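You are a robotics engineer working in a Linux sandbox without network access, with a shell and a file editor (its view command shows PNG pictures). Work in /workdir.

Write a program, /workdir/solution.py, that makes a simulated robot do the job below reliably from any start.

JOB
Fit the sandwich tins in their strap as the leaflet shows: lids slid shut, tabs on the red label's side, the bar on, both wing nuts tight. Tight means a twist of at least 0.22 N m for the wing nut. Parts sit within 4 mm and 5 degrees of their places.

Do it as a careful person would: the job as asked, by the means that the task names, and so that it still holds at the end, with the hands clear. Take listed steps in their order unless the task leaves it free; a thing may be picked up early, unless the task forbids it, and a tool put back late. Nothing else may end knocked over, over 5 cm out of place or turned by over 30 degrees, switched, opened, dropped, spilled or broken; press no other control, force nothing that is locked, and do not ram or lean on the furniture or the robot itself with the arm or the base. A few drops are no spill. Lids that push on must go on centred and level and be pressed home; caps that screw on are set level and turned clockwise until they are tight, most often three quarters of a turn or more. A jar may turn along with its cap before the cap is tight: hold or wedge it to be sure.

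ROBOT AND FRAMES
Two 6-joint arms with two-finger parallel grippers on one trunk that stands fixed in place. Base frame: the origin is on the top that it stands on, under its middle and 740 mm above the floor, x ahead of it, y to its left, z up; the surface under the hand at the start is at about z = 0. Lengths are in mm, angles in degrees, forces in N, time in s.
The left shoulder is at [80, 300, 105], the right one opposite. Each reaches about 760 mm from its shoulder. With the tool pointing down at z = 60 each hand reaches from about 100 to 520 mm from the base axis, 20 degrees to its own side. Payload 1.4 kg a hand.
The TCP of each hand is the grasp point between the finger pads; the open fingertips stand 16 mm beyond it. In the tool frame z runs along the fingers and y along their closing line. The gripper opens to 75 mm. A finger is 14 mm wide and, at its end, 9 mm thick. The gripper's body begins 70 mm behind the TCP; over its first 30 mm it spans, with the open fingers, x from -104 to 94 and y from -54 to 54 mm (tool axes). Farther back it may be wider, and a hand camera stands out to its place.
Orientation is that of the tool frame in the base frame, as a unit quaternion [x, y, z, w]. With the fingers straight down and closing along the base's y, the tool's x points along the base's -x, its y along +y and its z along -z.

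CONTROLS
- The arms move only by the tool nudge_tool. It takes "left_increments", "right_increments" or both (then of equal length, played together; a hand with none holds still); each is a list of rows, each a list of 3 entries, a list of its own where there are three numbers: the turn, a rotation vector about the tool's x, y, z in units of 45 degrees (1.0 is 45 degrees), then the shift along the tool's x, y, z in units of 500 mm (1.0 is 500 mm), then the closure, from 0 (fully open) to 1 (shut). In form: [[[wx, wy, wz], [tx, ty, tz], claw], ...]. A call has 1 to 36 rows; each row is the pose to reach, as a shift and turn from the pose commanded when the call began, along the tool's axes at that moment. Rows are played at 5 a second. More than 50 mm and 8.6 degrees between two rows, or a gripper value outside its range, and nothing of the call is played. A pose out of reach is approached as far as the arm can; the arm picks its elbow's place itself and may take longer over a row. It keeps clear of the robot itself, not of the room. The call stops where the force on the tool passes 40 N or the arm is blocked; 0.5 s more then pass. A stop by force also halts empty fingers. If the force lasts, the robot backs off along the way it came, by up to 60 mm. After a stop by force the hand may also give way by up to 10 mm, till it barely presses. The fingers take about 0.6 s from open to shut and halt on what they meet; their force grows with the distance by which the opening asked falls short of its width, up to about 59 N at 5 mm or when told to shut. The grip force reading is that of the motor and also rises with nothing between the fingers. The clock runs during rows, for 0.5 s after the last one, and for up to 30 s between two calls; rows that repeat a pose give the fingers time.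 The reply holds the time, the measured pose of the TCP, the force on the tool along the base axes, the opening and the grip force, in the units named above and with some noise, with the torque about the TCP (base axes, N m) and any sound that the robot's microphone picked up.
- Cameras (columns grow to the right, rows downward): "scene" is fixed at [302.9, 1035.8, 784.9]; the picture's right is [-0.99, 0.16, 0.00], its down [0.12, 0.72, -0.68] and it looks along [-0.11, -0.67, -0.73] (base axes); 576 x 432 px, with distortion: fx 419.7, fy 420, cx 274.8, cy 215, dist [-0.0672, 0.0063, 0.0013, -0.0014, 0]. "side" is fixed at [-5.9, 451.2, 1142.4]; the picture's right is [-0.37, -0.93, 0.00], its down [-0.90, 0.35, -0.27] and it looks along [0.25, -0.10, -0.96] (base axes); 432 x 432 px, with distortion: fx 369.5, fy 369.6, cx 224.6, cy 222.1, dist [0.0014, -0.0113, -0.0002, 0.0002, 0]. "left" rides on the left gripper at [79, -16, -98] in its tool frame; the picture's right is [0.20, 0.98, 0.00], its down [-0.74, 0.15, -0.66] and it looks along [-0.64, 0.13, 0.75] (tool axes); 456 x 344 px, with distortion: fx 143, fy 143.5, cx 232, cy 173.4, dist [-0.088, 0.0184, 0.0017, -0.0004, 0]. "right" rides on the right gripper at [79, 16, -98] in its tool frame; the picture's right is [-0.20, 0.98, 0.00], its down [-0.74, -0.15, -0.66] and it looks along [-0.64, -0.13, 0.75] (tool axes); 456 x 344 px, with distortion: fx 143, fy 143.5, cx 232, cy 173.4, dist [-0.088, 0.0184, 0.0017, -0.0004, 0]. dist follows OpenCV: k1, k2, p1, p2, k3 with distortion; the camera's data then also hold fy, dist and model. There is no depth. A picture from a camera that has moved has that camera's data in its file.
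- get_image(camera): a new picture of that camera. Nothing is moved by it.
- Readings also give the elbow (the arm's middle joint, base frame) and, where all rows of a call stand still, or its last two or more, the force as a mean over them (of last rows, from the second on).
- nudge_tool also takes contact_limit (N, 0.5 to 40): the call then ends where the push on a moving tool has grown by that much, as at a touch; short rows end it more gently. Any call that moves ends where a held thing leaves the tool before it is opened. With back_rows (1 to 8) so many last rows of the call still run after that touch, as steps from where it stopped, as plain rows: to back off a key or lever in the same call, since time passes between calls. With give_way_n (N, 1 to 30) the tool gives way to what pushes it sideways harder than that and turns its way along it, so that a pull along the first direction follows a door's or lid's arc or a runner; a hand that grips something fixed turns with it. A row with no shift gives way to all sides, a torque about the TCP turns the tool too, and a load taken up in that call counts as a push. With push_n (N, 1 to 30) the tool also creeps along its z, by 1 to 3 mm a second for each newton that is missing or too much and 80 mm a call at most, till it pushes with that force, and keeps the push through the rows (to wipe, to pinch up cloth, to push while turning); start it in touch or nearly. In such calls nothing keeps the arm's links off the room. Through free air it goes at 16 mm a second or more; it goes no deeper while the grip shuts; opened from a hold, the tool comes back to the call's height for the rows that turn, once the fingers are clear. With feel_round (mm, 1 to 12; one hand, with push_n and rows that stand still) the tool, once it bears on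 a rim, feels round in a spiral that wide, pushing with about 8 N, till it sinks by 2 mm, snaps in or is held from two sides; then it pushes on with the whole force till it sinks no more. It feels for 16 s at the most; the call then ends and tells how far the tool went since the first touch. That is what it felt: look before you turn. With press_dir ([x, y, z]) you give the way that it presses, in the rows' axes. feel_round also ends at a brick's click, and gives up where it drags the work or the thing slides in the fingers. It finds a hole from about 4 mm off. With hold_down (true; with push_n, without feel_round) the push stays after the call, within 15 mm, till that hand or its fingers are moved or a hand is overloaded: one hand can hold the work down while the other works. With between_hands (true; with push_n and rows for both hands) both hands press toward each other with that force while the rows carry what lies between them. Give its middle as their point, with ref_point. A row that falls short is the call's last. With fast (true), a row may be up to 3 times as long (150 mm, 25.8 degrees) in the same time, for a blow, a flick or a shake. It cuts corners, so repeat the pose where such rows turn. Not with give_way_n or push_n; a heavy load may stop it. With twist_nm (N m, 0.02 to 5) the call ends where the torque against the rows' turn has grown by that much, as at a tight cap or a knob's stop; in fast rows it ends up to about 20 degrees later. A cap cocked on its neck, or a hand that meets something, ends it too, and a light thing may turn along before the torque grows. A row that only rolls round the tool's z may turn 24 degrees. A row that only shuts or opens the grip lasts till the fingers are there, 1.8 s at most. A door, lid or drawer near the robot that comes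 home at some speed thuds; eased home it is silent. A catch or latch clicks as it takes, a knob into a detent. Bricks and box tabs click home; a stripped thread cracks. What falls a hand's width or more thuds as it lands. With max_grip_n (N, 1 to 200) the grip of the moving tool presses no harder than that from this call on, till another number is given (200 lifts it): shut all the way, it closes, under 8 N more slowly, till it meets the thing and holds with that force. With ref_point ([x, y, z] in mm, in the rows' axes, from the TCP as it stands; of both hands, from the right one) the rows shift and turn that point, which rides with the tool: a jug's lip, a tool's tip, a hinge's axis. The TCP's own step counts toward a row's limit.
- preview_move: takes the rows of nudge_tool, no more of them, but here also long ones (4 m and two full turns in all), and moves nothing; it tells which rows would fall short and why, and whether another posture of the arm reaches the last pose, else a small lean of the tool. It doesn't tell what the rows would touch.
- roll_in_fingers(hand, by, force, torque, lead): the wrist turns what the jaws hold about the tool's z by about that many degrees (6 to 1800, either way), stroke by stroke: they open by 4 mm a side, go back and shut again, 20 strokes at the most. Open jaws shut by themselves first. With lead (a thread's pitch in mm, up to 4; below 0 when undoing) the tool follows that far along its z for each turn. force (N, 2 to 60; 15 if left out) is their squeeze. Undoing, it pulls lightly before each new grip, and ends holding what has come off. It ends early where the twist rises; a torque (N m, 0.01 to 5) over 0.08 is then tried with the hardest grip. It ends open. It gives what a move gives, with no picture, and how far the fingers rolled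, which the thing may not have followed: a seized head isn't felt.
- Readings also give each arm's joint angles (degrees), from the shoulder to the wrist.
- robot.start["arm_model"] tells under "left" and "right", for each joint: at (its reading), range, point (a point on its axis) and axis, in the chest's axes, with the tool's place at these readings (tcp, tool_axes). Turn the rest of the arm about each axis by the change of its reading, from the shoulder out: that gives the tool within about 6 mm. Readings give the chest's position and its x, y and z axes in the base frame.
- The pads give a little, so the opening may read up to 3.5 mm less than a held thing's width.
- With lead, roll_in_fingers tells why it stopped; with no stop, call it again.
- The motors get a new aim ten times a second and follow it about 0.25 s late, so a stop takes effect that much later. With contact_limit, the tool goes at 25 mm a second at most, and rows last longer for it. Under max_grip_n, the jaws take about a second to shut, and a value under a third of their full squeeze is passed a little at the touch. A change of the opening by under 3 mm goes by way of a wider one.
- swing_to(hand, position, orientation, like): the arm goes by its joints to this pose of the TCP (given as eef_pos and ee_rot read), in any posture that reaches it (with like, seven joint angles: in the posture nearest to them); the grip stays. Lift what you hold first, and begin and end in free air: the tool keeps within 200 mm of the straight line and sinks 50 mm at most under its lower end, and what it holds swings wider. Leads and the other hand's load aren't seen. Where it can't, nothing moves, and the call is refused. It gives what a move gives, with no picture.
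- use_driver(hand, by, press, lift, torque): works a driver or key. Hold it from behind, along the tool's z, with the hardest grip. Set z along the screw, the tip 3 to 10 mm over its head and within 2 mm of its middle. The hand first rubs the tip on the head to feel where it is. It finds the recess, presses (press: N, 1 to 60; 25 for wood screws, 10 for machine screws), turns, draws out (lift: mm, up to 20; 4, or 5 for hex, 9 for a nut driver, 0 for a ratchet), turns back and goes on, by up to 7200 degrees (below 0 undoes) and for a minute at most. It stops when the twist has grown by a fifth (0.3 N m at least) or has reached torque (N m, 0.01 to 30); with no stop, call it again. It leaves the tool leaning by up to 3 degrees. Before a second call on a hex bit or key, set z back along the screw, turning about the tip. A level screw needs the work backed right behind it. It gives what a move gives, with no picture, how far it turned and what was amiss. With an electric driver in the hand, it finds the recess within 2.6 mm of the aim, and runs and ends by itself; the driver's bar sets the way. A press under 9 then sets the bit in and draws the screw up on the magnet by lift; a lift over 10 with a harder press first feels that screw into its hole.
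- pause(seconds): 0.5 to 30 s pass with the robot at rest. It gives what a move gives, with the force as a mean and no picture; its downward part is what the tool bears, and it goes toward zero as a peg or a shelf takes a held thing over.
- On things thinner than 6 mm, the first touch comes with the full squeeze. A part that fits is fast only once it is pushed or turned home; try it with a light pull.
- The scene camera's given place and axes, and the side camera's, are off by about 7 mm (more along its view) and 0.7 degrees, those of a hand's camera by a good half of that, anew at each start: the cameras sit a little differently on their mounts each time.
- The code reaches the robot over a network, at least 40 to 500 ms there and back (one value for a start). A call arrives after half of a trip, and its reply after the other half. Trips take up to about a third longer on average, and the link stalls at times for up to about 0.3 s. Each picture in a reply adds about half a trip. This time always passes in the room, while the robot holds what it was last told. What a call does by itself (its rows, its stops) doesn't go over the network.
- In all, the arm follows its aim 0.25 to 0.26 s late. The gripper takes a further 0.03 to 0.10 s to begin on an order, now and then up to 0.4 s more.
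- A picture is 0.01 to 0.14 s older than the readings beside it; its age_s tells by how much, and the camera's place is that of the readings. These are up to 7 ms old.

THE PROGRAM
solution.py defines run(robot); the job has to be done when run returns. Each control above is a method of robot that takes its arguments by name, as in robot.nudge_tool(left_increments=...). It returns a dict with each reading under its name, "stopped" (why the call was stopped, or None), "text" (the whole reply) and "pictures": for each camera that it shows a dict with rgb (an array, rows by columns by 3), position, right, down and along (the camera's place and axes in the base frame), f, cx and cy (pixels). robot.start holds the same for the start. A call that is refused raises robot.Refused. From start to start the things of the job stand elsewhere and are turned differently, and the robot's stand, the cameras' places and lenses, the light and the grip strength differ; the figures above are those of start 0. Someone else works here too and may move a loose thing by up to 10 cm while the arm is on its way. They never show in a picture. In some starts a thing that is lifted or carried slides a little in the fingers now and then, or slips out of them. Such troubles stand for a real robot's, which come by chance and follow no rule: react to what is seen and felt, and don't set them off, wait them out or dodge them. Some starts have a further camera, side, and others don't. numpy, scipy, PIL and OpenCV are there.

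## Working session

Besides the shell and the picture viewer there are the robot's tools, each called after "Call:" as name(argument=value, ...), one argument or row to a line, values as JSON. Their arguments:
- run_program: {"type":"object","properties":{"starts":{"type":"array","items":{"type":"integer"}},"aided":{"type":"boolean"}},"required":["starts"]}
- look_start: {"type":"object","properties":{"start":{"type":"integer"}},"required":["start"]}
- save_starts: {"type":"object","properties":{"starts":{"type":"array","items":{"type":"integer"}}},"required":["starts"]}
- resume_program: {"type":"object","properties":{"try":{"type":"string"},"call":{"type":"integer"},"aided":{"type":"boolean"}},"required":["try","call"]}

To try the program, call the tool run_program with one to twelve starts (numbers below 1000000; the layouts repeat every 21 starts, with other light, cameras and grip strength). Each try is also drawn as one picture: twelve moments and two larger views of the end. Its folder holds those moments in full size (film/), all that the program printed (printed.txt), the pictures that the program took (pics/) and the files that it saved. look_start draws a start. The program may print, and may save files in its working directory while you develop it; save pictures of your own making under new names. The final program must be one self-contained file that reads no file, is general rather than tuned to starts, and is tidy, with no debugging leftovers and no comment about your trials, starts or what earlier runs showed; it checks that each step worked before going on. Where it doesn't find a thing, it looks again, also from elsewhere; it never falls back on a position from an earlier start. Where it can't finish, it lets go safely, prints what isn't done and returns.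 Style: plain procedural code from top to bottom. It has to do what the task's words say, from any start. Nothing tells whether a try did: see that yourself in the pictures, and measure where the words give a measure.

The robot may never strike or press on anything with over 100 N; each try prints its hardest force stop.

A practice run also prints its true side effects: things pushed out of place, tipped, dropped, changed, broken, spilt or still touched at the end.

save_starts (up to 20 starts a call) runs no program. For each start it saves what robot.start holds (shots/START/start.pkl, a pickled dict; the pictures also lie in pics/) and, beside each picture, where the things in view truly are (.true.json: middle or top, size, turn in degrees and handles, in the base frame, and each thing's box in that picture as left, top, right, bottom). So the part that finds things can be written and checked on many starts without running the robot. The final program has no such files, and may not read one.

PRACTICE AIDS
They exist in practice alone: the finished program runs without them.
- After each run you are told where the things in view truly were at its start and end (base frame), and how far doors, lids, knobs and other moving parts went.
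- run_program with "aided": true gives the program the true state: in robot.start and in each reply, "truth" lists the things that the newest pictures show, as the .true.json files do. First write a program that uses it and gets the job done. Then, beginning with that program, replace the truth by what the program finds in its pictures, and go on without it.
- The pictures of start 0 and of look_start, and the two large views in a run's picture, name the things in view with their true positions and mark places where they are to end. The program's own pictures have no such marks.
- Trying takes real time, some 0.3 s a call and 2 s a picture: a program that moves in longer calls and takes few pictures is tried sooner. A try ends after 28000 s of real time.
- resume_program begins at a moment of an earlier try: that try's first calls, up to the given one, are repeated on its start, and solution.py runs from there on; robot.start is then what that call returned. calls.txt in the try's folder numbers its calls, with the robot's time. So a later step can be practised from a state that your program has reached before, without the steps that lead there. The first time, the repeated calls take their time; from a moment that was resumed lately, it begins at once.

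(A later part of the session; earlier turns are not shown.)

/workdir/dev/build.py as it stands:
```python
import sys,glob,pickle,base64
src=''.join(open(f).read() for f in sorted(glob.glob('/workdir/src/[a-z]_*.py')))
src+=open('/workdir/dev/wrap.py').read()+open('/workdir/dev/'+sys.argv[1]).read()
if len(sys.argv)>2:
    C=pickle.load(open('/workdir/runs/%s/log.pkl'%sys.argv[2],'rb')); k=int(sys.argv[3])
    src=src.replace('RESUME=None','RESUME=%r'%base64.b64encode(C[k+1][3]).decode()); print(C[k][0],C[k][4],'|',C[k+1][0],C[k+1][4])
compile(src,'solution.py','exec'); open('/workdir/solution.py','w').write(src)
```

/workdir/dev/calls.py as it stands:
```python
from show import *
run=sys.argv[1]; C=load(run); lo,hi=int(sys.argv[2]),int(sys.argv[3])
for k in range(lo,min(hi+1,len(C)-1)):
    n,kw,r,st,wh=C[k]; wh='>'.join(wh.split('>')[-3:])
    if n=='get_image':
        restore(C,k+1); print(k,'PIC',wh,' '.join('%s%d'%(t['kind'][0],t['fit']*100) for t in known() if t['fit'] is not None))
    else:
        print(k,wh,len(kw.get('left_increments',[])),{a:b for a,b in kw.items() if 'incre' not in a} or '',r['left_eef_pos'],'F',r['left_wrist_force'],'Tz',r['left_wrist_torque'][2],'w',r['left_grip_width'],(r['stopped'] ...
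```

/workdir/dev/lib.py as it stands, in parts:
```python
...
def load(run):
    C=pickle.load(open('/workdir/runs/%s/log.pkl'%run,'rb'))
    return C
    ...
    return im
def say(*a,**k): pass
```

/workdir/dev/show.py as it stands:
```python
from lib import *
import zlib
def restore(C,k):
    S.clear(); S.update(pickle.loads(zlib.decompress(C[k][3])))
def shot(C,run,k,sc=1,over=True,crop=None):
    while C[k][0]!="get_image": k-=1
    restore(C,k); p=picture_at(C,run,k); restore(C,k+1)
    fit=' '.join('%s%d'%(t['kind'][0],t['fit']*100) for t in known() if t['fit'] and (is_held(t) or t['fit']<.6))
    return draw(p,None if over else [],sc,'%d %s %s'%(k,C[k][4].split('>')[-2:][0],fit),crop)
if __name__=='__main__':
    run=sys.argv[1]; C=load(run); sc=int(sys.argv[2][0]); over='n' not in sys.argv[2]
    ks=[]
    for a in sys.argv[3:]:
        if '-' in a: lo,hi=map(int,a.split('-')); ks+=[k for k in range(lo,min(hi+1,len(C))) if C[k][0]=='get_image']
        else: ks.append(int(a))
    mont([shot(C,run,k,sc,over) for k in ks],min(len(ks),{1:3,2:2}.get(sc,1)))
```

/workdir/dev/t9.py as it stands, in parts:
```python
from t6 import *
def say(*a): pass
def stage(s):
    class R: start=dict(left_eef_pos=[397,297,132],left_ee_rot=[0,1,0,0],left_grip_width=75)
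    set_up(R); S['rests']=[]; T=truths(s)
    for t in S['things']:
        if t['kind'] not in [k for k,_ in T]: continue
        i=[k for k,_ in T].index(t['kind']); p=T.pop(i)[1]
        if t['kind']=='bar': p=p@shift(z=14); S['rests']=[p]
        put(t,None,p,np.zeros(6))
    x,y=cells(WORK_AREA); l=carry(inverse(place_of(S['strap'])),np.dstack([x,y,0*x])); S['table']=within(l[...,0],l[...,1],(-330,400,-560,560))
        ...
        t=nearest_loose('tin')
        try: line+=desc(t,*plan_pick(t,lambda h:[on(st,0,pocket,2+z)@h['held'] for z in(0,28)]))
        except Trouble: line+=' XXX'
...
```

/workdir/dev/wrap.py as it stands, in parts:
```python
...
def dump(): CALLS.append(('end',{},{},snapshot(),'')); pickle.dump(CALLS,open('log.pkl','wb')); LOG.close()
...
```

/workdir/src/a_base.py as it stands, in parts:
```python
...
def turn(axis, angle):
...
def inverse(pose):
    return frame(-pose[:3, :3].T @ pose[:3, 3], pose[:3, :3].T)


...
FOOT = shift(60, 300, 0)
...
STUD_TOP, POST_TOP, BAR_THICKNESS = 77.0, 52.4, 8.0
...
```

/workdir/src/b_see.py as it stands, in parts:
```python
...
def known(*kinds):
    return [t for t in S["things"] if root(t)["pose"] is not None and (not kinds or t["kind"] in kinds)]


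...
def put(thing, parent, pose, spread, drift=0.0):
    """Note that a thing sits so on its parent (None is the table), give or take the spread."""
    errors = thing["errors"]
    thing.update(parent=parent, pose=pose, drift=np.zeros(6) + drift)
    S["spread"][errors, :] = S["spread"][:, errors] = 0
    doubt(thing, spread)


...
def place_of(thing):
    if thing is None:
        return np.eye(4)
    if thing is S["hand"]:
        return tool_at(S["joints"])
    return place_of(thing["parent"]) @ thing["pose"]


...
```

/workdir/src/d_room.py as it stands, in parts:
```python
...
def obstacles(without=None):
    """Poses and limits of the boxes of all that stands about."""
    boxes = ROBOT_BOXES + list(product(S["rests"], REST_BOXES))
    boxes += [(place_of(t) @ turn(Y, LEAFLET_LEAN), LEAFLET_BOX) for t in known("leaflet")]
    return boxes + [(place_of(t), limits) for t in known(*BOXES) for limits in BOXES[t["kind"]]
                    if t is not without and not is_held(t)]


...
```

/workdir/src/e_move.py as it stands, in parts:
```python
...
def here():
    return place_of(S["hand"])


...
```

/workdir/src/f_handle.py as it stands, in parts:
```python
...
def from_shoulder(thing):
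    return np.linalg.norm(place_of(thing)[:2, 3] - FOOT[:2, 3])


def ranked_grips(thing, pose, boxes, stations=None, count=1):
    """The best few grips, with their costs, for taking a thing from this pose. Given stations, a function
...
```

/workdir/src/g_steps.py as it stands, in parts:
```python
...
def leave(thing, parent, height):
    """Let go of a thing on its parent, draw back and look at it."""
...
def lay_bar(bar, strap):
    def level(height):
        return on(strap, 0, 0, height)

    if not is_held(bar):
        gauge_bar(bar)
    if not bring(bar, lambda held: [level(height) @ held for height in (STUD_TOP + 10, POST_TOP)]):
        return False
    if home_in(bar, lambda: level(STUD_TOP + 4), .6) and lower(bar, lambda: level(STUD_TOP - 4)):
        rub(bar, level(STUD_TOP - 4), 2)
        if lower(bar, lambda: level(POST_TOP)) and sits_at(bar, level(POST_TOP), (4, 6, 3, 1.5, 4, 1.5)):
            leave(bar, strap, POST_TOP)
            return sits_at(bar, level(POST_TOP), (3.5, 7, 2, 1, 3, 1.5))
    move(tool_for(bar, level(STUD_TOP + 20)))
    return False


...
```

```bash
cd /workdir && python - <<'EOF'
def sub(f,a,b):
    s=open(f).read(); assert s.count(a)==1,(f,a,s.count(a)); open(f,'w').write(s.replace(a,b))
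sub('src/g_steps.py','''            leave(bar, strap, POST_TOP)
''','''            bar["pose"] = inverse(here()) @ level(POST_TOP)
            leave(bar, strap, POST_TOP)
''')
sub('src/g_steps.py','(3.5, 7, 2, 1, 3, 1.5)','(3.5, 4, 2, 1, 3, 1.5)')
s=open('dev/t9.py').read()
s=s.replace("left_grip_width=75)","left_grip_width=75,pictures=dict(left=dict(position=[0,0,0],right=[1,0,0],down=[0,1,0],along=[0,0,1])))")
s=s.replace("h['held']","h").replace("def say(*a): pass","def say(*a,**k): pass\nPERT=float(os.environ.get('PERT',0))\ndef nearest_loose(kind): return min((t for t in known(kind) if not t['done']),key=lambda t:(not ranked_grips(t,place_of(t),obstacles(without=t)),from_shoulder(t)))")
s=s.replace("put(t,None,p,np.zeros(6))","put(t,None,FOOT@turn(Z,PERT)@inverse(FOOT)@p,np.zeros(6))")
open('dev/t9.py','w').write(s)
EOF
cd dev; export OMP_NUM_THREADS=1; (PERT=-2 python t9.py $(seq 0 20) > o1.txt &  PERT=2 python t9.py $(seq 0 20) > o2.txt; wait); cat o1.txt; echo; cat o2.txt
```

```text
 0 t295:0 t392:0 t414:0 t527:20 l357:0 l460:10 l481:10 l574:40>440 10.6
 1 t322:0 t383:0 t451:0 t468:10 l333:0 l436:0 l472:0 l542:30 0.4
 2 t311:0 t365:0 t419:0 t530:20 l346:0 l423:0 l436:0 l574:30 0.4
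 3 t326:0 t382:0 t475:10 t516:10 l346:0 l439:10 l449:0 l533:30 0.4
 4 t320:0 t398:0 t418:10 t457:0 l349:0 l444:0 l451:0 l530:20 0.4
 5 t293:0 t360:0 t397:0 t540:30 l362:0 l456:0 l492:0 l582:40>440 8.4
 6 t332:0 t403:0 t439:0 t497:10 l327:0 l436:0 l449:0 l553:50>440 6.2
 7 t324:0 t369:0 t454:20 t525:30 l337:0 l412:0 l433:0 l488:10 0.5
 8 t306:0 t407:0 t412:0 t539:30 l343:0 l468:0 l525:20 l545:40 0.5
 9 t304:0 t411:0 t433:0 t527:20 l314:0 l383:0 l447:0 l536:30 0.4
10 t290:0 t364:0 t410:0 t531:40 l324:0 l439:0 l461:0 l544:30 0.5
11 t463:0 t574:50 t605:58 t721:128>440 l256:0 l362:30>380 l393:0 l543:30 26.3
12 t285:0 t370:0 t415:0 t542:30 l339:0 l433:0 l435:0 l598:40 7.3
13 t525:90>440 t529:10 t667:88 t668:120>440 l280:0 l352:15 l442:10 l515:40 18.3
14 t265:0 t388:0 t391:0 t523:20 l336:0 l429:0 l487:25 l582:60>440 6.7
15 t509:20 t618:110>440 t631:65 t728:138>440 l302:0 l347:20>380 l464:10 l494:10 26.5
16 t271:0 t379:0 t421:0 t563:30 l341:0 l419:0 l435:0 l530:20>440 8.1
17 t307:0 t384:0 t412:0 t575:50 l333:0 l464:0 l502:20>440 l585:40 11.8
18 t277:0 t406:0 t412:0 t539:20 l353:0 l451:0 l513:20 l565:40 0.6
19 t285:0 t367:0 t406:0 t476:10 l345:0 l460:0 l507:20>440 l593:40>440 19.3
20 t310:0 t401:0 t438:10 t488:10 l332:0 l432:0 l452:0 l550:40 0.4

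 0 t295:0 t392:0 t414:0 t527:20 l357:0 l460:10 l481:10 l574:40>439 10.9
 1 t322:0 t383:0 t451:0 t468:10 l333:0 l436:0 l472:0 l542:30 0.5
 2 t311:0 t365:0 t419:0 t530:20 l346:0 l423:0 l436:0 l574:30 0.5
 3 t326:0 t382:0 t475:10 t516:10 l346:0 l439:10 l449:0 l533:30 0.4
 4 t320:0 t398:0 t418:10 t457:0 l349:0 l444:0 l451:0 l530:20 0.4
 5 t293:0 t360:0 t397:0 t540:30 l362:0 l456:0 l492:0 l582:40>439 8.0
 6 t332:0 t403:0 t439:0 t497:10 l327:0 l436:0 l449:0 l553:50>440 5.7
 7 t324:0 t369:0 t454:20 t525:30 l337:0 l412:0 l433:0 l488:10 0.5
 8 t306:0 t407:0 t412:0 t539:30 l343:0 l468:0 l525:20 l545:40 0.5
 9 t304:0 t411:0 t433:0 t527:20 l314:0 l383:0 l447:0 l536:30 0.5
10 t290:0 t364:0 t410:0 t531:40 l324:0 l439:0 l461:0 l544:30 0.6
11 t463:0 t574:50 t605:58 t721:128>440 l256:0 l362:25 l393:0 l543:30 17.9
12 t285:0 t370:0 t415:0 t542:30 l339:0 l433:0 l435:0 l598:40 7.0
13 t525:90>440 t529:10 t667:88 t668:120>440 l280:0 l352:5 l442:10 l515:40 18.9
14 t265:0 t388:0 t391:0 t523:20 l336:0 l429:0 l487:25 l582:60>440 7.2
15 t509:20 t618:110>440 t631:65 t728:138>440 l302:0 l347:20 l464:10 l494:10 19.1
16 t271:0 t379:0 t421:0 t563:30 l341:0 l419:0 l435:0 l530:20>440 7.7
17 t307:0 t384:0 t412:0 t575:50 l333:0 l464:0 l502:20>439 l585:40 11.1
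18 t277:0 t406:0 t412:0 t539:20 l353:0 l451:0 l513:20 l565:40 0.5
19 t285:0 t367:0 t406:0 t476:10 l345:0 l460:0 l507:20>439 l593:40>439 19.8
20 t310:0 t401:0 t438:10 t488:10 l332:0 l432:0 l452:0 l550:40 0.5
```

```bash
cd /workdir && python dev/build.py y4.py
```

```text
(no output)
```

Call:
run_program(
  starts=[21,22,26,29,32,34],
)

```text
start 21: the program ran to its end; ended at 179 s after 106 calls; force stops 0; side effects: none; picture: runs/015_start21/film.png
truly, at the start (base frame, mm): tin strap middle [315.0, 256.0, 39.0], turned -84.0 degrees; sandwich tin middle [217.0, 550.0, 24.0], turned -91.0 degrees; sliding lid middle [263.0, 6.0, 13.0], turned -95.0 degrees; sandwich tin middle [259.0, 664.0, 24.0], turned -88.0 degrees; sliding lid middle [259.0, -138.0, 13.0], turned -100.0 degrees; sandwich tin middle [374.0, 536.0, 24.0], turned -79.0 degrees; sliding lid middle [412.0, 3.0, 13.0], turned -88.0 degrees; sandwich tin middle [428.0, 678.0, 24.0], turned -72.0 degrees; sliding lid middle [457.0, -115.0, 13.0], turned -83.0 degrees; locking bar middle [433.0, 278.0, 18.0], turned -90.0 degrees; wing nut middle [171.0, 406.0, 11.0], turned -79.0 degrees; wing nut middle [191.0, 194.0, 11.0], turned -88.0 degrees; bar rest middle [433.0, 278.0, 7.0], turned -90.0 degrees; tin strap leaflet middle [586.0, 267.0, 133.0], turned -87.0 degrees
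truly, at the end (base frame, mm): tin strap middle [315.0, 256.0, 39.0], turned -84.0 degrees; sandwich tin middle [233.0, 486.0, 25.0], turned -102.0 degrees; sliding lid middle [263.0, 6.0, 13.0], turned -95.0 degrees; sandwich tin middle [259.0, 664.0, 24.0], turned -88.0 degrees; sliding lid middle [259.0, -138.0, 13.0], turned -100.0 degrees; sandwich tin middle [374.0, 536.0, 24.0], turned -79.0 degrees; sliding lid middle [412.0, 3.0, 13.0], turned -88.0 degrees; sandwich tin middle [428.0, 678.0, 24.0], turned -72.0 degrees; sliding lid middle [457.0, -115.0, 13.0], turned -83.0 degrees; locking bar middle [433.0, 278.0, 18.0], turned -90.0 degrees; wing nut middle [171.0, 406.0, 11.0], turned -79.0 degrees; wing nut middle [191.0, 194.0, 11.0], turned -88.0 degrees; bar rest middle [433.0, 278.0, 7.0], turned -90.0 degrees; tin strap leaflet middle [586.0, 267.0, 133.0], turned -87.0 degrees
Stopped: could not pick up a tin. Not fitted: tin, tin, tin, tin, lid, lid, lid, lid, bar, nut, nut.

start 22: the program ran to its end; ended at 623 s after 445 calls; force stops 0; side effects: none; picture: runs/015_start22/film.png
truly, at the start (base frame, mm): tin strap middle [312.0, 268.0, 39.0], turned -90.0 degrees; sandwich tin middle [277.0, 539.0, 24.0], turned -92.0 degrees; sliding lid middle [229.0, 12.0, 13.0], turned -89.0 degrees; sandwich tin middle [176.0, 666.0, 24.0], turned -104.0 degrees; sliding lid middle [248.0, -133.0, 13.0], turned -56.0 degrees; sandwich tin middle [440.0, 543.0, 24.0], turned -81.0 degrees; sliding lid middle [372.0, -5.0, 13.0], turned -83.0 degrees; sandwich tin middle [332.0, 682.0, 24.0], turned -94.0 degrees; sliding lid middle [416.0, -110.0, 13.0], turned -79.0 degrees; locking bar middle [440.0, 276.0, 18.0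], turned -95.0 degrees; wing nut middle [125.0, 403.0, 11.0], turned -87.0 degrees; wing nut middle [161.0, 198.0, 11.0], turned -34.0 degrees; bar rest middle [440.0, 276.0, 7.0], turned -95.0 degrees; tin strap leaflet middle [605.0, 258.0, 133.0], turned -85.0 degrees
truly, at the end (base frame, mm): tin strap middle [312.0, 269.0, 39.0], turned -90.0 degrees; sandwich tin middle [312.0, 145.0, 27.0], turned -90.0 degrees; sliding lid middle [311.0, 145.0, 58.0], turned -90.0 degrees; sandwich tin middle [312.0, 229.0, 27.0], turned 89.0 degrees; sliding lid middle [312.0, 309.0, 58.0], turned -90.0 degrees; sandwich tin middle [313.0, 309.0, 27.0], turned -90.0 degrees; sliding lid middle [312.0, 229.0, 58.0], turned -91.0 degrees; sandwich tin middle [314.0, 392.0, 27.0], turned -90.0 degrees; sliding lid middle [313.0, 391.0, 58.0], turned -90.0 degrees; locking bar middle [312.0, 269.0, 57.0], turned -90.0 degrees; wing nut middle [125.0, 403.0, 11.0], turned -87.0 degrees; wing nut middle [161.0, 198.0, 11.0], turned -34.0 degrees; bar rest middle [440.0, 276.0, 7.0], turned -95.0 degrees; tin strap leaflet middle [605.0, 258.0, 133.0], turned -85.0 degrees
Stopped: could not pick up a nut. Not fitted: nut, nut.

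start 26: the program ran to its end; ended at 611 s after 350 calls; force stops 0; side effects: none; picture: runs/015_start26/film.png
truly, at the start (base frame, mm): tin strap middle [306.0, 274.0, 39.0], turned -87.0 degrees; sandwich tin middle [222.0, 545.0, 24.0], turned -92.0 degrees; sliding lid middle [267.0, 2.0, 13.0], turned -102.0 degrees; sandwich tin middle [146.0, 650.0, 24.0], turned -78.0 degrees; sliding lid middle [268.0, -146.0, 13.0], turned -59.0 degrees; sandwich tin middle [384.0, 530.0, 24.0], turned -92.0 degrees; sliding lid middle [413.0, 10.0, 13.0], turned -91.0 degrees; sandwich tin middle [458.0, 665.0, 24.0], turned -85.0 degrees; sliding lid middle [464.0, -119.0, 13.0], turned -99.0 degrees; locking bar middle [432.0, 292.0, 18.0], turned -87.0 degrees; wing nut middle [112.0, 401.0, 11.0], turned -79.0 degrees; wing nut middle [183.0, 148.0, 11.0], turned -43.0 degrees; bar rest middle [432.0, 292.0, 7.0], turned -87.0 degrees; tin strap leaflet middle [601.0, 288.0, 133.0], turned -83.0 degrees
truly, at the end (base frame, mm): tin strap middle [306.0, 272.0, 39.0], turned -87.0 degrees; sandwich tin middle [313.0, 151.0, 27.0], turned -87.0 degrees; sliding lid middle [313.0, 151.0, 58.0], turned -87.0 degrees; sandwich tin middle [309.0, 230.0, 27.0], turned -87.0 degrees; sliding lid middle [268.0, -146.0, 13.0], turned -59.0 degrees; sandwich tin middle [303.0, 314.0, 27.0], turned -86.0 degrees; sliding lid middle [308.0, 230.0, 58.0], turned -87.0 degrees; sandwich tin middle [299.0, 396.0, 27.0], turned -87.0 degrees; sliding lid middle [464.0, -119.0, 13.0], turned -99.0 degrees; locking bar middle [432.0, 292.0, 18.0], turned -87.0 degrees; wing nut middle [112.0, 401.0, 11.0], turned -79.0 degrees; wing nut middle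 [183.0, 148.0, 11.0], turned -43.0 degrees; bar rest middle [432.0, 292.0, 7.0], turned -87.0 degrees; tin strap leaflet middle [601.0, 288.0, 133.0], turned -83.0 degrees
Stopped: could not pick up a lid. Not fitted: lid, lid, bar, nut, nut.

start 29: the program ran to its end; ended at 1135 s after 603 calls; force stops 0; side effects: none; picture: runs/015_start29/film.png
truly, at the start (base frame, mm): tin strap middle [335.0, 278.0, 39.0], turned -90.0 degrees; sandwich tin middle [265.0, 528.0, 24.0], turned -91.0 degrees; sliding lid middle [209.0, -9.0, 13.0], turned -85.0 degrees; sandwich tin middle [279.0, 644.0, 24.0], turned -73.0 degrees; sliding lid middle [230.0, -137.0, 13.0], turned -66.0 degrees; sandwich tin middle [396.0, 540.0, 24.0], turned -87.0 degrees; sliding lid middle [495.0, 6.0, 13.0], turned -96.0 degrees; sandwich tin middle [477.0, 642.0, 24.0], turned -72.0 degrees; sliding lid middle [388.0, -136.0, 13.0], turned -77.0 degrees; locking bar middle [450.0, 282.0, 18.0], turned -92.0 degrees; wing nut middle [192.0, 385.0, 11.0], turned -140.0 degrees; wing nut middle [167.0, 61.0, 11.0], turned -57.0 degrees; bar rest middle [450.0, 282.0, 7.0], turned -92.0 degrees; tin strap leaflet middle [603.0, 295.0, 133.0], turned -93.0 degrees
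truly, at the end (base frame, mm): tin strap middle [334.0, 280.0, 39.0], turned -90.0 degrees; sandwich tin middle [335.0, 156.0, 27.0], turned -90.0 degrees; sliding lid middle [334.0, 155.0, 58.0], turned -90.0 degrees; sandwich tin middle [335.0, 238.0, 27.0], turned -90.0 degrees; sliding lid middle [334.0, 238.0, 58.0], turned -90.0 degrees; sandwich tin middle [335.0, 320.0, 27.0], turned -90.0 degrees; sliding lid middle [334.0, 319.0, 58.0], turned -90.0 degrees; sandwich tin middle [335.0, 402.0, 27.0], turned -90.0 degrees; sliding lid middle [334.0, 401.0, 58.0], turned -90.0 degrees; locking bar middle [335.0, 279.0, 57.0], turned -90.0 degrees; wing nut middle [335.0, 100.0, 72.0], turned 25.0 degrees; wing nut middle [334.0, 460.0, 72.0], turned -88.0 degrees; bar rest middle [450.0, 282.0, 7.0], turned -92.0 degrees; tin strap leaflet middle [603.0, 295.0, 133.0], turned -93.0 degrees

start 32: the program ran to its end; ended at 1706 s after 803 calls; force stops 0; side effects: none; picture: runs/015_start32/film.png
truly, at the start (base frame, mm): tin strap middle [416.0, 211.0, 39.0], turned -134.0 degrees; sandwich tin middle [486.0, 482.0, 24.0], turned -137.0 degrees; sliding lid middle [149.0, 59.0, 13.0], turned -130.0 degrees; sandwich tin middle [567.0, 571.0, 24.0], turned -122.0 degrees; sliding lid middle [99.0, -60.0, 13.0], turned -140.0 degrees; sandwich tin middle [665.0, 318.0, 24.0], turned -143.0 degrees; sliding lid middle [262.0, -38.0, 13.0], turned -142.0 degrees; sandwich tin middle [781.0, 335.0, 24.0], turned -115.0 degrees; sliding lid middle [371.0, -146.0, 13.0], turned -112.0 degrees; locking bar middle [494.0, 104.0, 18.0], turned -127.0 degrees; wing nut middle [414.0, 360.0, 11.0], turned -140.0 degrees; wing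 nut middle [207.0, 316.0, 11.0], turned -106.0 degrees; bar rest middle [494.0, 104.0, 7.0], turned -127.0 degrees; tin strap leaflet middle [660.0, 17.0, 133.0], turned -140.0 degrees
truly, at the end (base frame, mm): tin strap middle [418.0, 210.0, 39.0], turned -134.0 degrees; sandwich tin middle [333.0, 121.0, 27.0], turned 46.0 degrees; sliding lid middle [333.0, 122.0, 58.0], turned -134.0 degrees; sandwich tin middle [390.0, 179.0, 27.0], turned -134.0 degrees; sliding lid middle [389.0, 179.0, 58.0], turned -134.0 degrees; sandwich tin middle [446.0, 238.0, 27.0], turned -134.0 degrees; sliding lid middle [446.0, 238.0, 58.0], turned -134.0 degrees; sandwich tin middle [503.0, 297.0, 27.0], turned -134.0 degrees; sliding lid middle [503.0, 298.0, 58.0], turned -133.0 degrees; locking bar middle [419.0, 210.0, 57.0], turned -134.0 degrees; wing nut middle [543.0, 339.0, 72.0], turned -122.0 degrees; wing nut middle [293.0, 80.0, 72.0], turned -164.0 degrees; bar rest middle [494.0, 104.0, 7.0], turned -127.0 degrees

start 34: the program ran to its end; ended at 1584 s after 780 calls; force stops 0; side effects: none; picture: runs/015_start34/film.png
truly, at the start (base frame, mm): tin strap middle [401.0, 202.0, 39.0], turned -135.0 degrees; sandwich tin middle [581.0, 394.0, 24.0], turned -145.0 degrees; sliding lid middle [177.0, 45.0, 13.0], turned -136.0 degrees; sandwich tin middle [525.0, 545.0, 24.0], turned -146.0 degrees; sliding lid middle [125.0, -46.0, 13.0], turned -117.0 degrees; sandwich tin middle [726.0, 261.0, 24.0], turned -137.0 degrees; sliding lid middle [284.0, -82.0, 13.0], turned -134.0 degrees; sandwich tin middle [708.0, 465.0, 24.0], turned -154.0 degrees; sliding lid middle [235.0, -185.0, 13.0], turned -142.0 degrees; locking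 bar middle [481.0, 124.0, 18.0], turned -133.0 degrees; wing nut middle [484.0, 430.0, 11.0], turned 174.0 degrees; wing nut middle [241.0, 253.0, 11.0], turned -78.0 degrees; tin strap leaflet middle [620.0, -29.0, 133.0], turned -141.0 degrees
truly, at the end (base frame, mm): tin strap middle [399.0, 204.0, 39.0], turned -134.0 degrees; sandwich tin middle [371.0, 174.0, 27.0], turned 46.0 degrees; sliding lid middle [313.0, 115.0, 58.0], turned -134.0 degrees; sandwich tin middle [314.0, 115.0, 27.0], turned -134.0 degrees; sliding lid middle [370.0, 175.0, 58.0], turned -134.0 degrees; sandwich tin middle [428.0, 233.0, 27.0], turned -134.0 degrees; sliding lid middle [427.0, 234.0, 58.0], turned -134.0 degrees; sandwich tin middle [484.0, 292.0, 27.0], turned -134.0 degrees; sliding lid middle [483.0, 292.0, 58.0], turned -134.0 degrees; locking bar middle [400.0, 205.0, 57.0], turned -133.0 degrees; wing nut middle [524.0, 334.0, 72.0], turned 37.0 degrees; wing nut middle [275.0, 74.0, 72.0], turned -164.0 degrees; bar rest middle [481.0, 124.0, 7.0], turned -133.0 degrees
```

```bash
cd /workdir/runs; cut -c1-150 015_start21/log.txt | head -24; echo; cut -c1-150 015_start22/log.txt | tail -32 | head -20; echo;  cut -c1-150 015_start26/log.txt | tail -30
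```

```text
#26 plan tin 303 [(0, 56, 0, False)]
#36 grip tin [ 0.2 -0.1  1.1  0.1 -0.   0.2] 0.77 [0.0, 1.0, -0.5]
#39 held 55.2 [ 0.1 -0.1 -0.4  0.  -0.2  0.1] 0.71
#40   ! bring>travel stopped in row 7 (left hand): the held thing left the tool; the commanded pose is now the measured one
#42 LOST tin 0.1
#45 AGAIN tin
#45 plan tin 282 [(0, 56, 0, False)]
#48 REFIND tin [106.2   3.7  -0.   -0.    0.   96.9]
#48 replan tin 106.27 83.15
#48 plan tin 357 [(12, 56, 10, False)]
#51 REFIND tin [   4.3 -110.8   -0.    -0.     0.   -99.6]
#51 replan tin 110.92 80.36
#51 plan tin 268 [(0, 56, 0, False)]
#54 REFIND tin None
#60 replan tin 3.9 0.8
#60 plan tin 266 [(0, 56, 0, False)]
#63 REFIND tin [145.1 181.8   0.    0.    0.  113.2]
#63 replan tin 232.59 66.8
#63 plan tin 499 [(34, 56, 0, False)]
#66 REFIND tin [ 104.5 -203.5   -0.     0.     0.  -113.2]
#66 replan tin 228.73 66.77
#66 plan tin 271 [(0, 56, 0, False)]
#69 REFIND tin None
#75 replan tin 4.79 0.1

#379 plan nut 116 [(64, 14.8, 35, True)]
#383   ! grasp>move left hand out of reach, approached as far as the arm can: row 1 (row 1: the arm would meet the robot's body; short by 5.0 mm and 1
#384   ! grasp>ease left hand out of reach, approached as far as the arm can: row 2 (row 2: the arm would meet the robot's body; short by 5.0 mm and 0
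#386   ! grasp>ease left hand out of reach, approached as far as the arm can: row 2 (row 2: the arm would meet the robot's body; short by 5.0 mm and 0
#388   ! grasp>ease left hand out of reach, approached as far as the arm can: row 1 (row 1: the arm would meet the robot's body; short by 3.0 mm and 0
#390   ! grasp>ease left hand out of reach, approached as far as the arm can: row 1 (row 1: the arm would meet the robot's body; short by 3.0 mm and 0
#392   ! grasp>ease left hand out of reach, approached as far as the arm can: row 2 (row 2: the arm would meet the robot's body; short by 6.0 mm and 0
#393 grip nut [  0.7   0.5 -30.6   0.    0.2   0.5] 0.76 [0.4, 0.4, 0.0]
#394   ! grasp>move left hand out of reach, approached as far as the arm can: row 1 (row 1: the arm would meet the robot's body; short by 10.0 mm and 
#395 plan nut 116 [(65, 14.8, 35, True)]
#399   ! grasp>move left hand out of reach, approached as far as the arm can: row 1 (row 1: the arm would meet the robot's body; short by 5.0 mm and 0
#400   ! grasp>ease left hand out of reach, approached as far as the arm can: row 2 (row 2: the arm would meet the robot's body; short by 6.0 mm and 0
#402   ! grasp>ease left hand out of reach, approached as far as the arm can: row 1 (row 1: the arm would meet the robot's body; short by 3.0 mm and 0
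#404   ! grasp>ease left hand out of reach, approached as far as the arm can: row 1 (row 1: the arm would meet the robot's body; short by 4.0 mm and 0
#406   ! grasp>ease left hand out of reach, approached as far as the arm can: row 1 (row 1: the arm would meet the robot's body; short by 3.0 mm and 0
#408   ! grasp>ease left hand out of reach, approached as far as the arm can: row 1 (row 1: the arm would meet the robot's body; short by 3.0 mm and 0
#409 grip nut [ -0.4   0.5 -30.2  -0.1   0.3   0.2] 0.75 [0.9, 0.1, 0.7]
#411 plan nut 116 [(65, 14.8, 35, True)]
#415   ! grasp>move left hand out of reach, approached as far as the arm can: row 1 (row 1: the arm would meet the robot's body; short by 3.0 mm and 0
#416   ! grasp>ease left hand out of reach, approached as far as the arm can: row 2 (row 2: the arm would meet the robot's body; short by 6.0 mm and 0

#240   ! slide>press stopped in row
#241 lid [-81.9   0.6  -1.3  -0.1  -0.5  -0. ] 0.8 0.83 [1.2, -1.3, 4.6]
#243 lid [-48.5  -0.5  -0.1  -0.   -0.8  -0.3] 0.78 0.85 [-2.1, -0.7, -0.1]
#245 lid [-15.3   0.   -0.1   0.1   0.2   0. ] 0.84 0.71 [-1.7, 0.1, 1.5]
#247 lid [-0.4 -0.3  0.4 -0.   0.6  0. ] 0.84 None [-0.7, -0.4, 1.9]
#250 left lid [-1.  -0.3 43.5 -0.  -0.1  0.1] 0.83
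#250 plan lid 494 [(0, 61, 0, False)]
#259   ! grasp>ease stopped in row
#260 grip lid [-0.6 -2.3 -3.8  0.6 -0.  -0.1] 0.83 [-0.9, 0.7, -0.1]
#262 plan lid 495 [(0, 61, 0, False)]
#271   ! grasp>ease stopped in row
#272 grip lid [-0.5 -0.5 -5.2  0.4  0.1  0. ] 0.83 [-2.3, 2.0, -1.3]
#274 plan lid 494 [(0, 61, 0, False)]
#283   ! grasp>ease stopped in row
#284 grip lid [-0.3 -1.1 -3.8  0.4 -0.  -0.1] 0.83 [1.3, -2.4, 2.2]
#286 plan lid 495 [(0, 61, 0, False)]
#295   ! grasp>ease stopped in row
#296 grip lid [-0.  -1.  -4.6  0.2  0.1 -0.1] 0.83 [-2.2, 2.2, -0.5]
#298 plan lid 495 [(0, 61, 0, False)]
#307   ! grasp>ease stopped in row
#308 grip lid [ 0.   0.1 -4.8  0.2  0.4 -0.1] 0.84 [-1.8, 2.3, -0.1]
#310 plan lid 495 [(0, 61, 0, False)]
#319   ! grasp>ease stopped in row
#320 grip lid [-0.3 -0.8 -3.7  0.2  0.8 -0.1] 0.83 [-1.5, 2.8, -0.6]
#322 plan lid 494 [(0, 61, 0, False)]
#333   ! grasp>ease stopped in row
#334 grip lid [ 0.2 -0.7 -5.1  0.6  0.3 -0. ] 0.84 [-1.4, 1.9, 0.4]
#336 plan lid 494 [(0, 61, 0, False)]
#345   ! grasp>ease stopped in row
#346 grip lid [ 0.  -0.8 -5.   0.4  0.4 -0.1] 0.83 [-0.7, 2.2, -0.6]
```

```bash
cd /workdir/dev && export OMP_NUM_THREADS=1; python calls.py 015_start21 36 48; python show.py 015_start21 1 39 42 45 48 51 54; python calls.py 015_start26 251 273; python -c "
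from show import *
C=load('015_start21'); print(C[40][2]['text'][:700]); C=load('015_start22'); print(C[384][2]['text'][:900])"
```

```text
Traceback (most recent call last):
  File "/workdir/dev/calls.py", line 2, in <module>
    run=sys.argv[1]; C=load(run); lo,hi=int(sys.argv[2]),int(sys.argv[3])
                       ~~~~^^^^^
  File "/workdir/dev/lib.py", line 5, in load
    C=pickle.load(open('/workdir/runs/%s/log.pkl'%run,'rb'))
                  ~~~~^^^^^^^^^^^^^^^^^^^^^^^^^^^^^^^^^^^^^
FileNotFoundError: [Errno 2] No such file or directory: '/workdir/runs/015_start21/log.pkl'
Traceback (most recent call last):
  File "/workdir/dev/show.py", line 11, in <module>
    run=sys.argv[1]; C=load(run); sc=int(sys.argv[2][0]); over='n' not in sys.argv[2]
                       ~~~~^^^^^
  File "/workdir/dev/lib.py", line 5, in load
    C=pickle.load(open('/workdir/runs/%s/log.pkl'%run,'rb'))
                  ~~~~^^^^^^^^^^^^^^^^^^^^^^^^^^^^^^^^^^^^^
FileNotFoundError: [Errno 2] No such file or directory: '/workdir/runs/015_start21/log.pkl'
Traceback (most recent call last):
  File "/workdir/dev/calls.py", line 2, in <module>
    run=sys.argv[1]; C=load(run); lo,hi=int(sys.argv[2]),int(sys.argv[3])
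                       ~~~~^^^^^
  File "/workdir/dev/lib.py", line 5, in load
    C=pickle.load(open('/workdir/runs/%s/log.pkl'%run,'rb'))
                  ~~~~^^^^^^^^^^^^^^^^^^^^^^^^^^^^^^^^^^^^^
FileNotFoundError: [Errno 2] No such file or directory: '/workdir/runs/015_start26/log.pkl'
Traceback (most recent call last):
  File "<string>", line 3, in <module>
    C=load('015_start21'); print(C[40][2]['text'][:700]); C=load('015_start22'); print(C[384][2]['text'][:900])
  File "/workdir/dev/lib.py", line 5, in load
    C=pickle.load(open('/workdir/runs/%s/log.pkl'%run,'rb'))
                  ~~~~^^^^^^^^^^^^^^^^^^^^^^^^^^^^^^^^^^^^^
FileNotFoundError: [Errno 2] No such file or directory: '/workdir/runs/015_start21/log.pkl'
```

View /workdir/view/a.png

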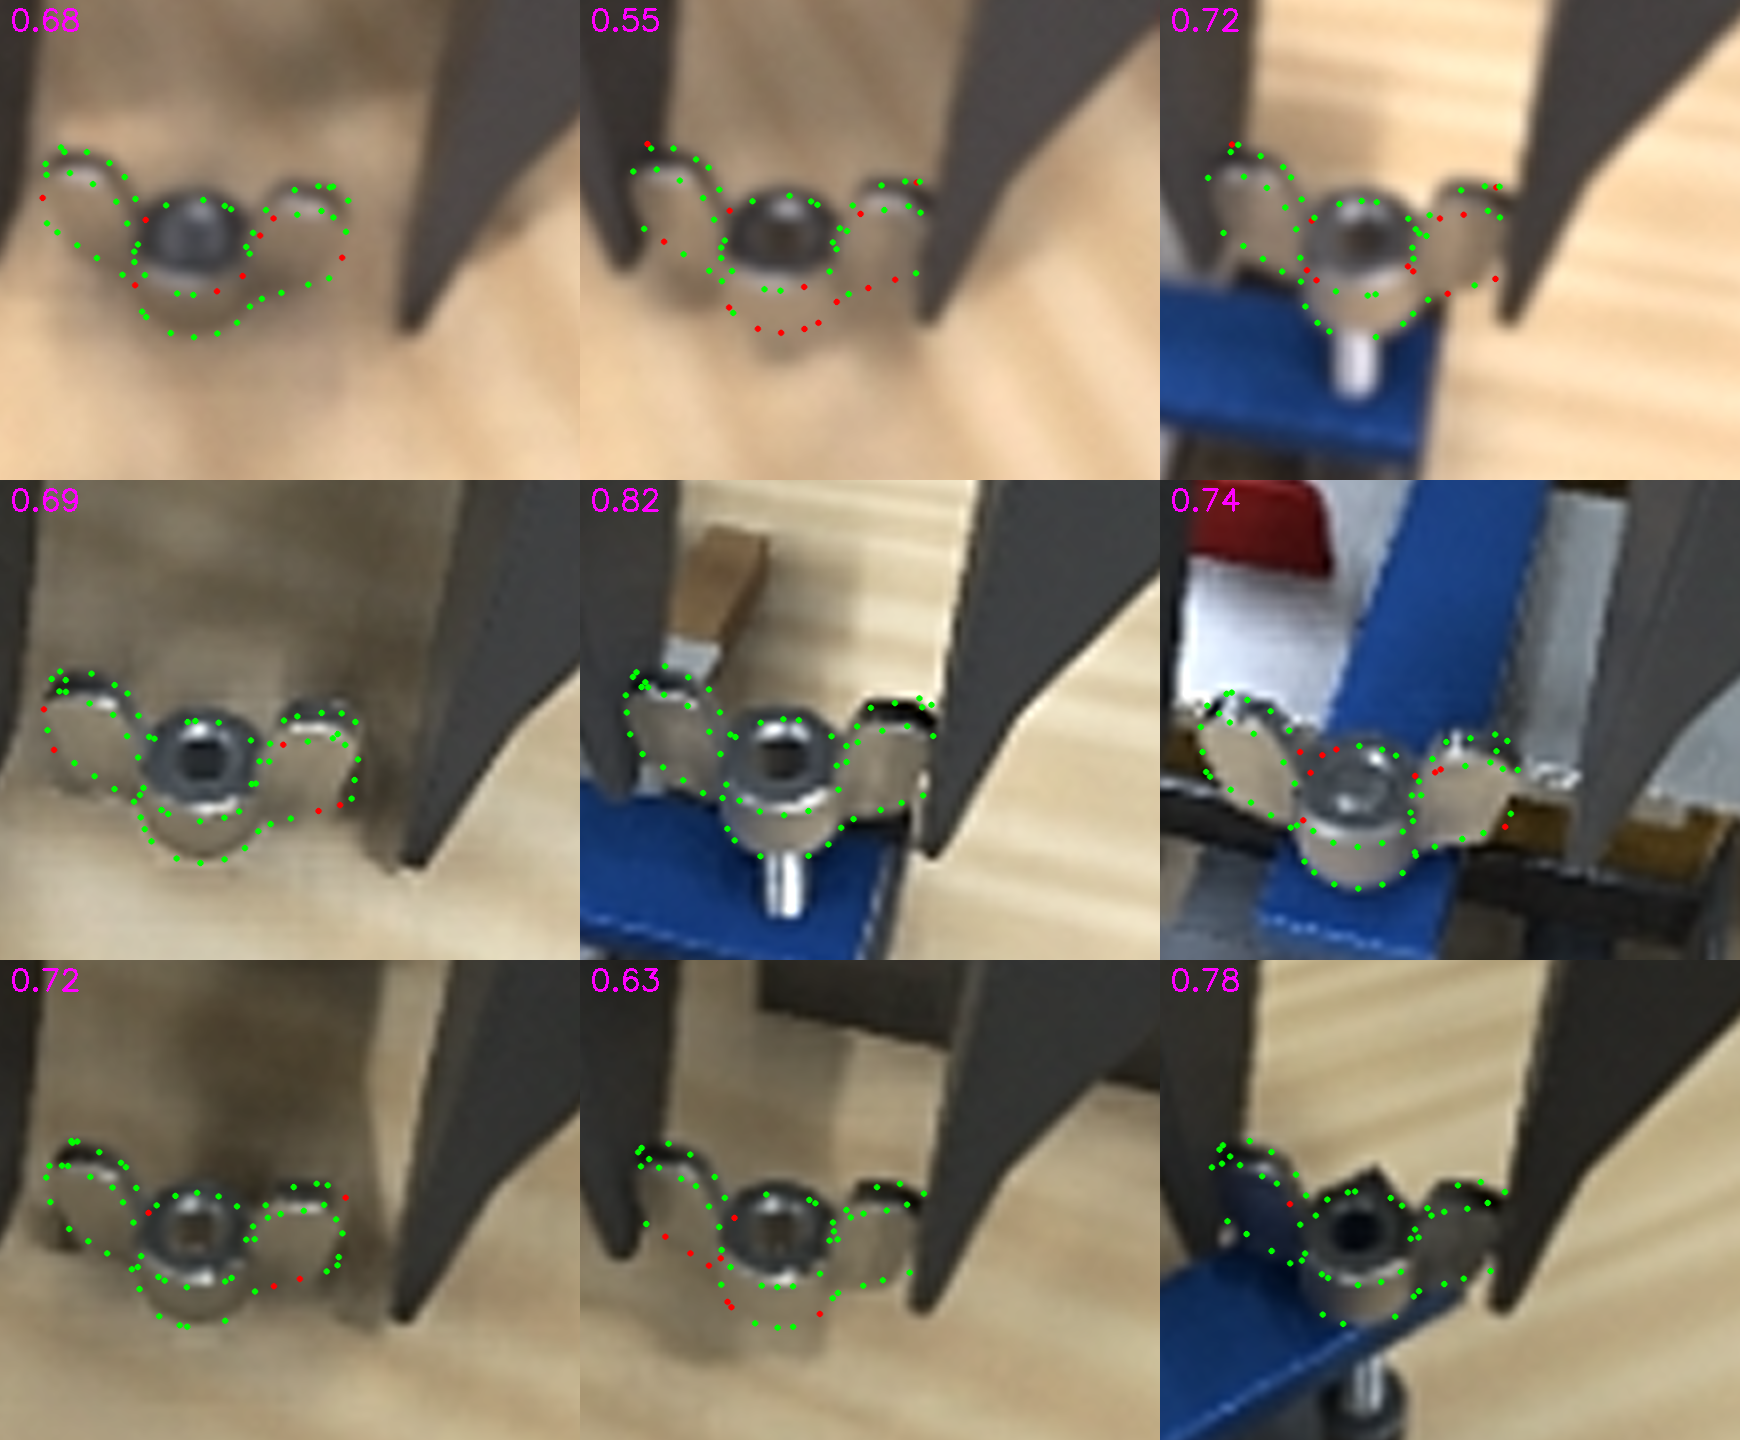

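```bash
cd /workdir && tail -3 dev/wrap.py; cat > dev/y4.py <<'EOF'
job=run
def run(robot):
    try: job(robot)
    finally: dump()
EOF
ls runs/015_start21 runs/015_start21/pics | head -30; sed -n 36,48p runs/015_start21/calls.txt | cut -c1-200; cat runs/015_start21/pics/*_left.json | head -c 600
```

```text
    if RESUME:
        S.update(pickle.loads(zlib.decompress(base64.b64decode(RESUME)))); S['robot']=Logged(robot); S['reply']=robot.start
    else: set_up(Logged(robot))
runs/015_start21:
calls.txt
film
film.png
log.txt
pics
printed.txt
solution.py

runs/015_start21/pics:
000_left.json
000_left.png
000_right.json
000_right.png
000_scene.json
000_scene.png
000_side.json
000_side.png
005_left.json
005_left.png
007_left.json
007_left.png
009_left.json
009_left.png
012_left.json
012_left.png
014_left.json
014_left.png
016_left.json
016_left.png
36 70.8 s get_image
37 73.1 s nudge_tool
38 74.3 s nudge_tool
39 74.3 s get_image
40 78.4 s nudge_tool
41 79.8 s nudge_tool
42 79.8 s get_image
43 84.8 s nudge_tool
44 86.2 s nudge_tool
45 86.2 s get_image
46 88.5 s nudge_tool
47 90.4 s nudge_tool
48 90.5 s get_image
{"position": [318.4, 281.0, 232.6], "right": [-0.2067, 0.9784, -0.004], "down": [0.7388, 0.1587, 0.655], "along": [0.6416, 0.1324, -0.7556], "f": 143.0, "cx": 232.0, "cy": 173.4, "fy": 143.5, "dist": [-0.088, 0.0184, 0.0017, -0.0004, 0], "model": "radial", "age_s": 0.035}{"position": [129.4, 173.5, 260.6], "right": [0.6929, 0.721, -0.0131], "down": [0.5057, -0.473, 0.7214], "along": [0.5139, -0.5065, -0.6923], "f": 143.0, "cx": 232.0, "cy": 173.4, "fy": 143.5, "dist": [-0.088, 0.0184, 0.0017, -0.0004, 0], "model": "radial", "age_s": 0.03}{"position": [130.0, 173.6, 260.7], "right": [0.6913, 0.
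```

View /workdir/runs/015_start21/film.png

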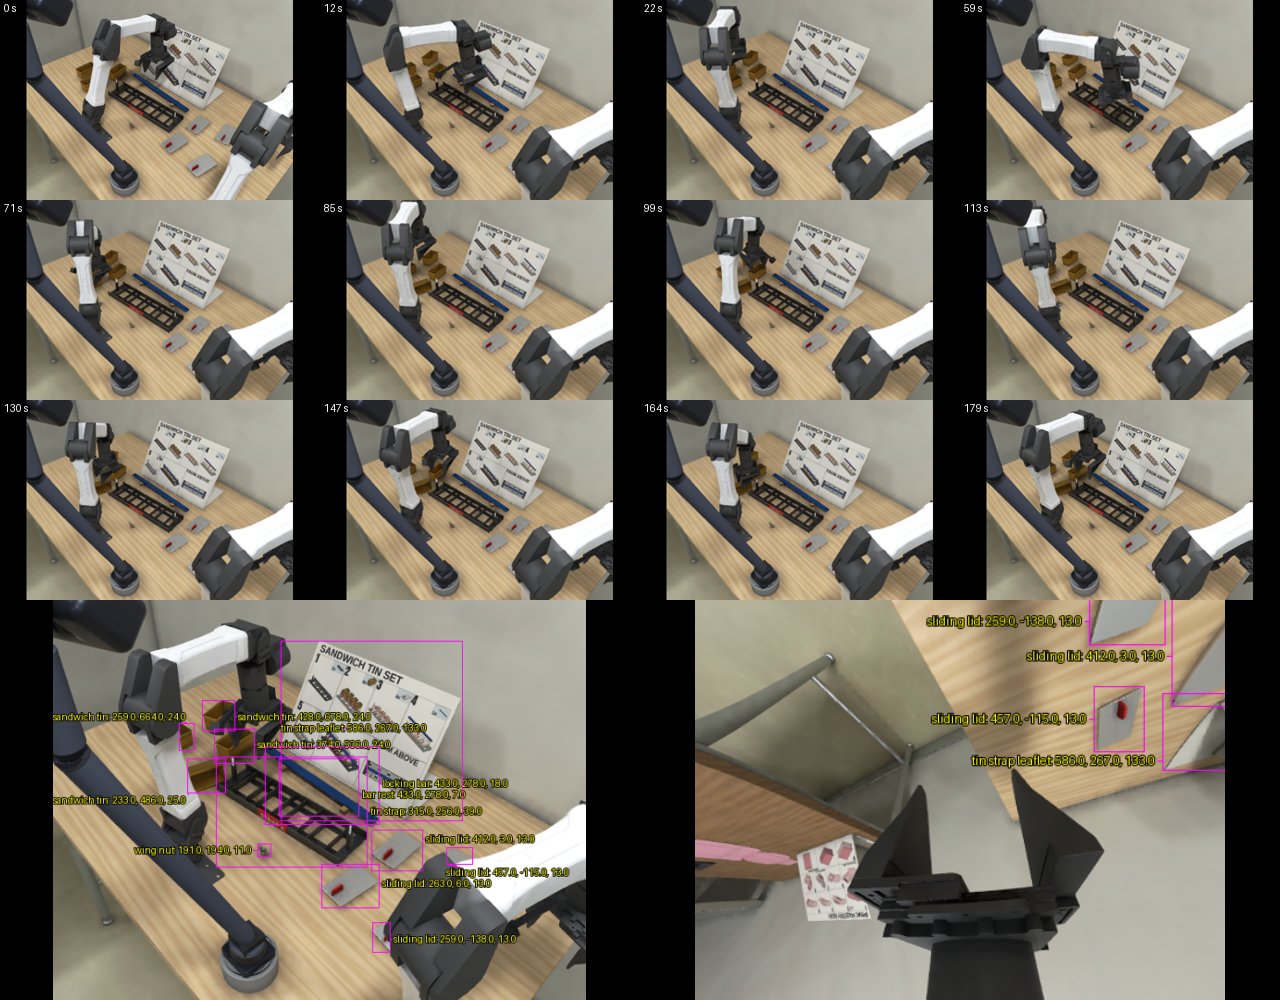

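```bash
cd /workdir && ls runs/015_start21/pics | tr '\n' ' ' | sed 's/[0-9]*_left.json//g' | cut -c1-700; cat > dev/raw.py <<'EOF'
import sys,cv2,numpy as np,glob
run=sys.argv[1]; sc=int(sys.argv[2]); ims=[]
for k in sys.argv[3:]:
    im=cv2.imread('/workdir/runs/%s/pics/%03d_left.png'%(run,int(k)))
    im=np.ascontiguousarray(cv2.resize(im,None,fx=sc,fy=sc,interpolation=cv2.INTER_CUBIC)[::-1,::-1]); cv2.putText(im,k,(4,16),0,.5,(255,0,255),1); ims.append(im)
c=min(len(ims),{1:3,2:2}.get(sc,1))
while len(ims)%c: ims.append(ims[0]*0)
cv2.imwrite('/workdir/view/a.png',np.vstack([np.hstack(ims[r:r+c]) for r in range(0,len(ims),c)]))
EOF
python dev/raw.py 015_start21 1 39 42 45 48 51 54
```

```text
 000_left.png 000_right.json 000_right.png 000_scene.json 000_scene.png 000_side.json 000_side.png  005_left.png  007_left.png  009_left.png  012_left.png  014_left.png  016_left.png  019_left.png  021_left.png  023_left.png  026_left.png  028_left.png  031_left.png  036_left.png  039_left.png  041_left.png  044_left.png  047_left.png  051_left.png  055_left.png  059_left.png  063_left.png  067_left.png  069_left.png  072_left.png  074_left.png  077_left.png  081_left.png  085_left.png  087_left.png  089_left.png  092_left.png  095_left.png  098_left.png  100_left.png  102_left.png  105_left.png  109_left.png  111_left.png  113_left.png  118_left.png  120_left.png  123_left.png  125_left.png[ WARN:0@0.068] global loadsave.cpp:275 findDecoder imread_('/workdir/runs/015_start21/pics/042_left.png'): can't open/read file: check file path/integrity
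Traceback (most recent call last):
  File "/workdir/dev/raw.py", line 5, in <module>
    im=np.ascontiguousarray(cv2.resize(im,None,fx=sc,fy=sc,interpolation=cv2.INTER_CUBIC)[::-1,::-1]); cv2.putText(im,k,(4,16),0,.5,(255,0,255),1); ims.append(im)
                            ~~~~~~~~~~^^^^^^^^^^^^^^^^^^^^^^^^^^^^^^^^^^^^^^^^^^^^^^^^^^^
cv2.error: OpenCV(4.12.0) /io/opencv/modules/imgproc/src/resize.cpp:4208: error: (-215:Assertion failed) !ssize.empty() in function 'resize'
```

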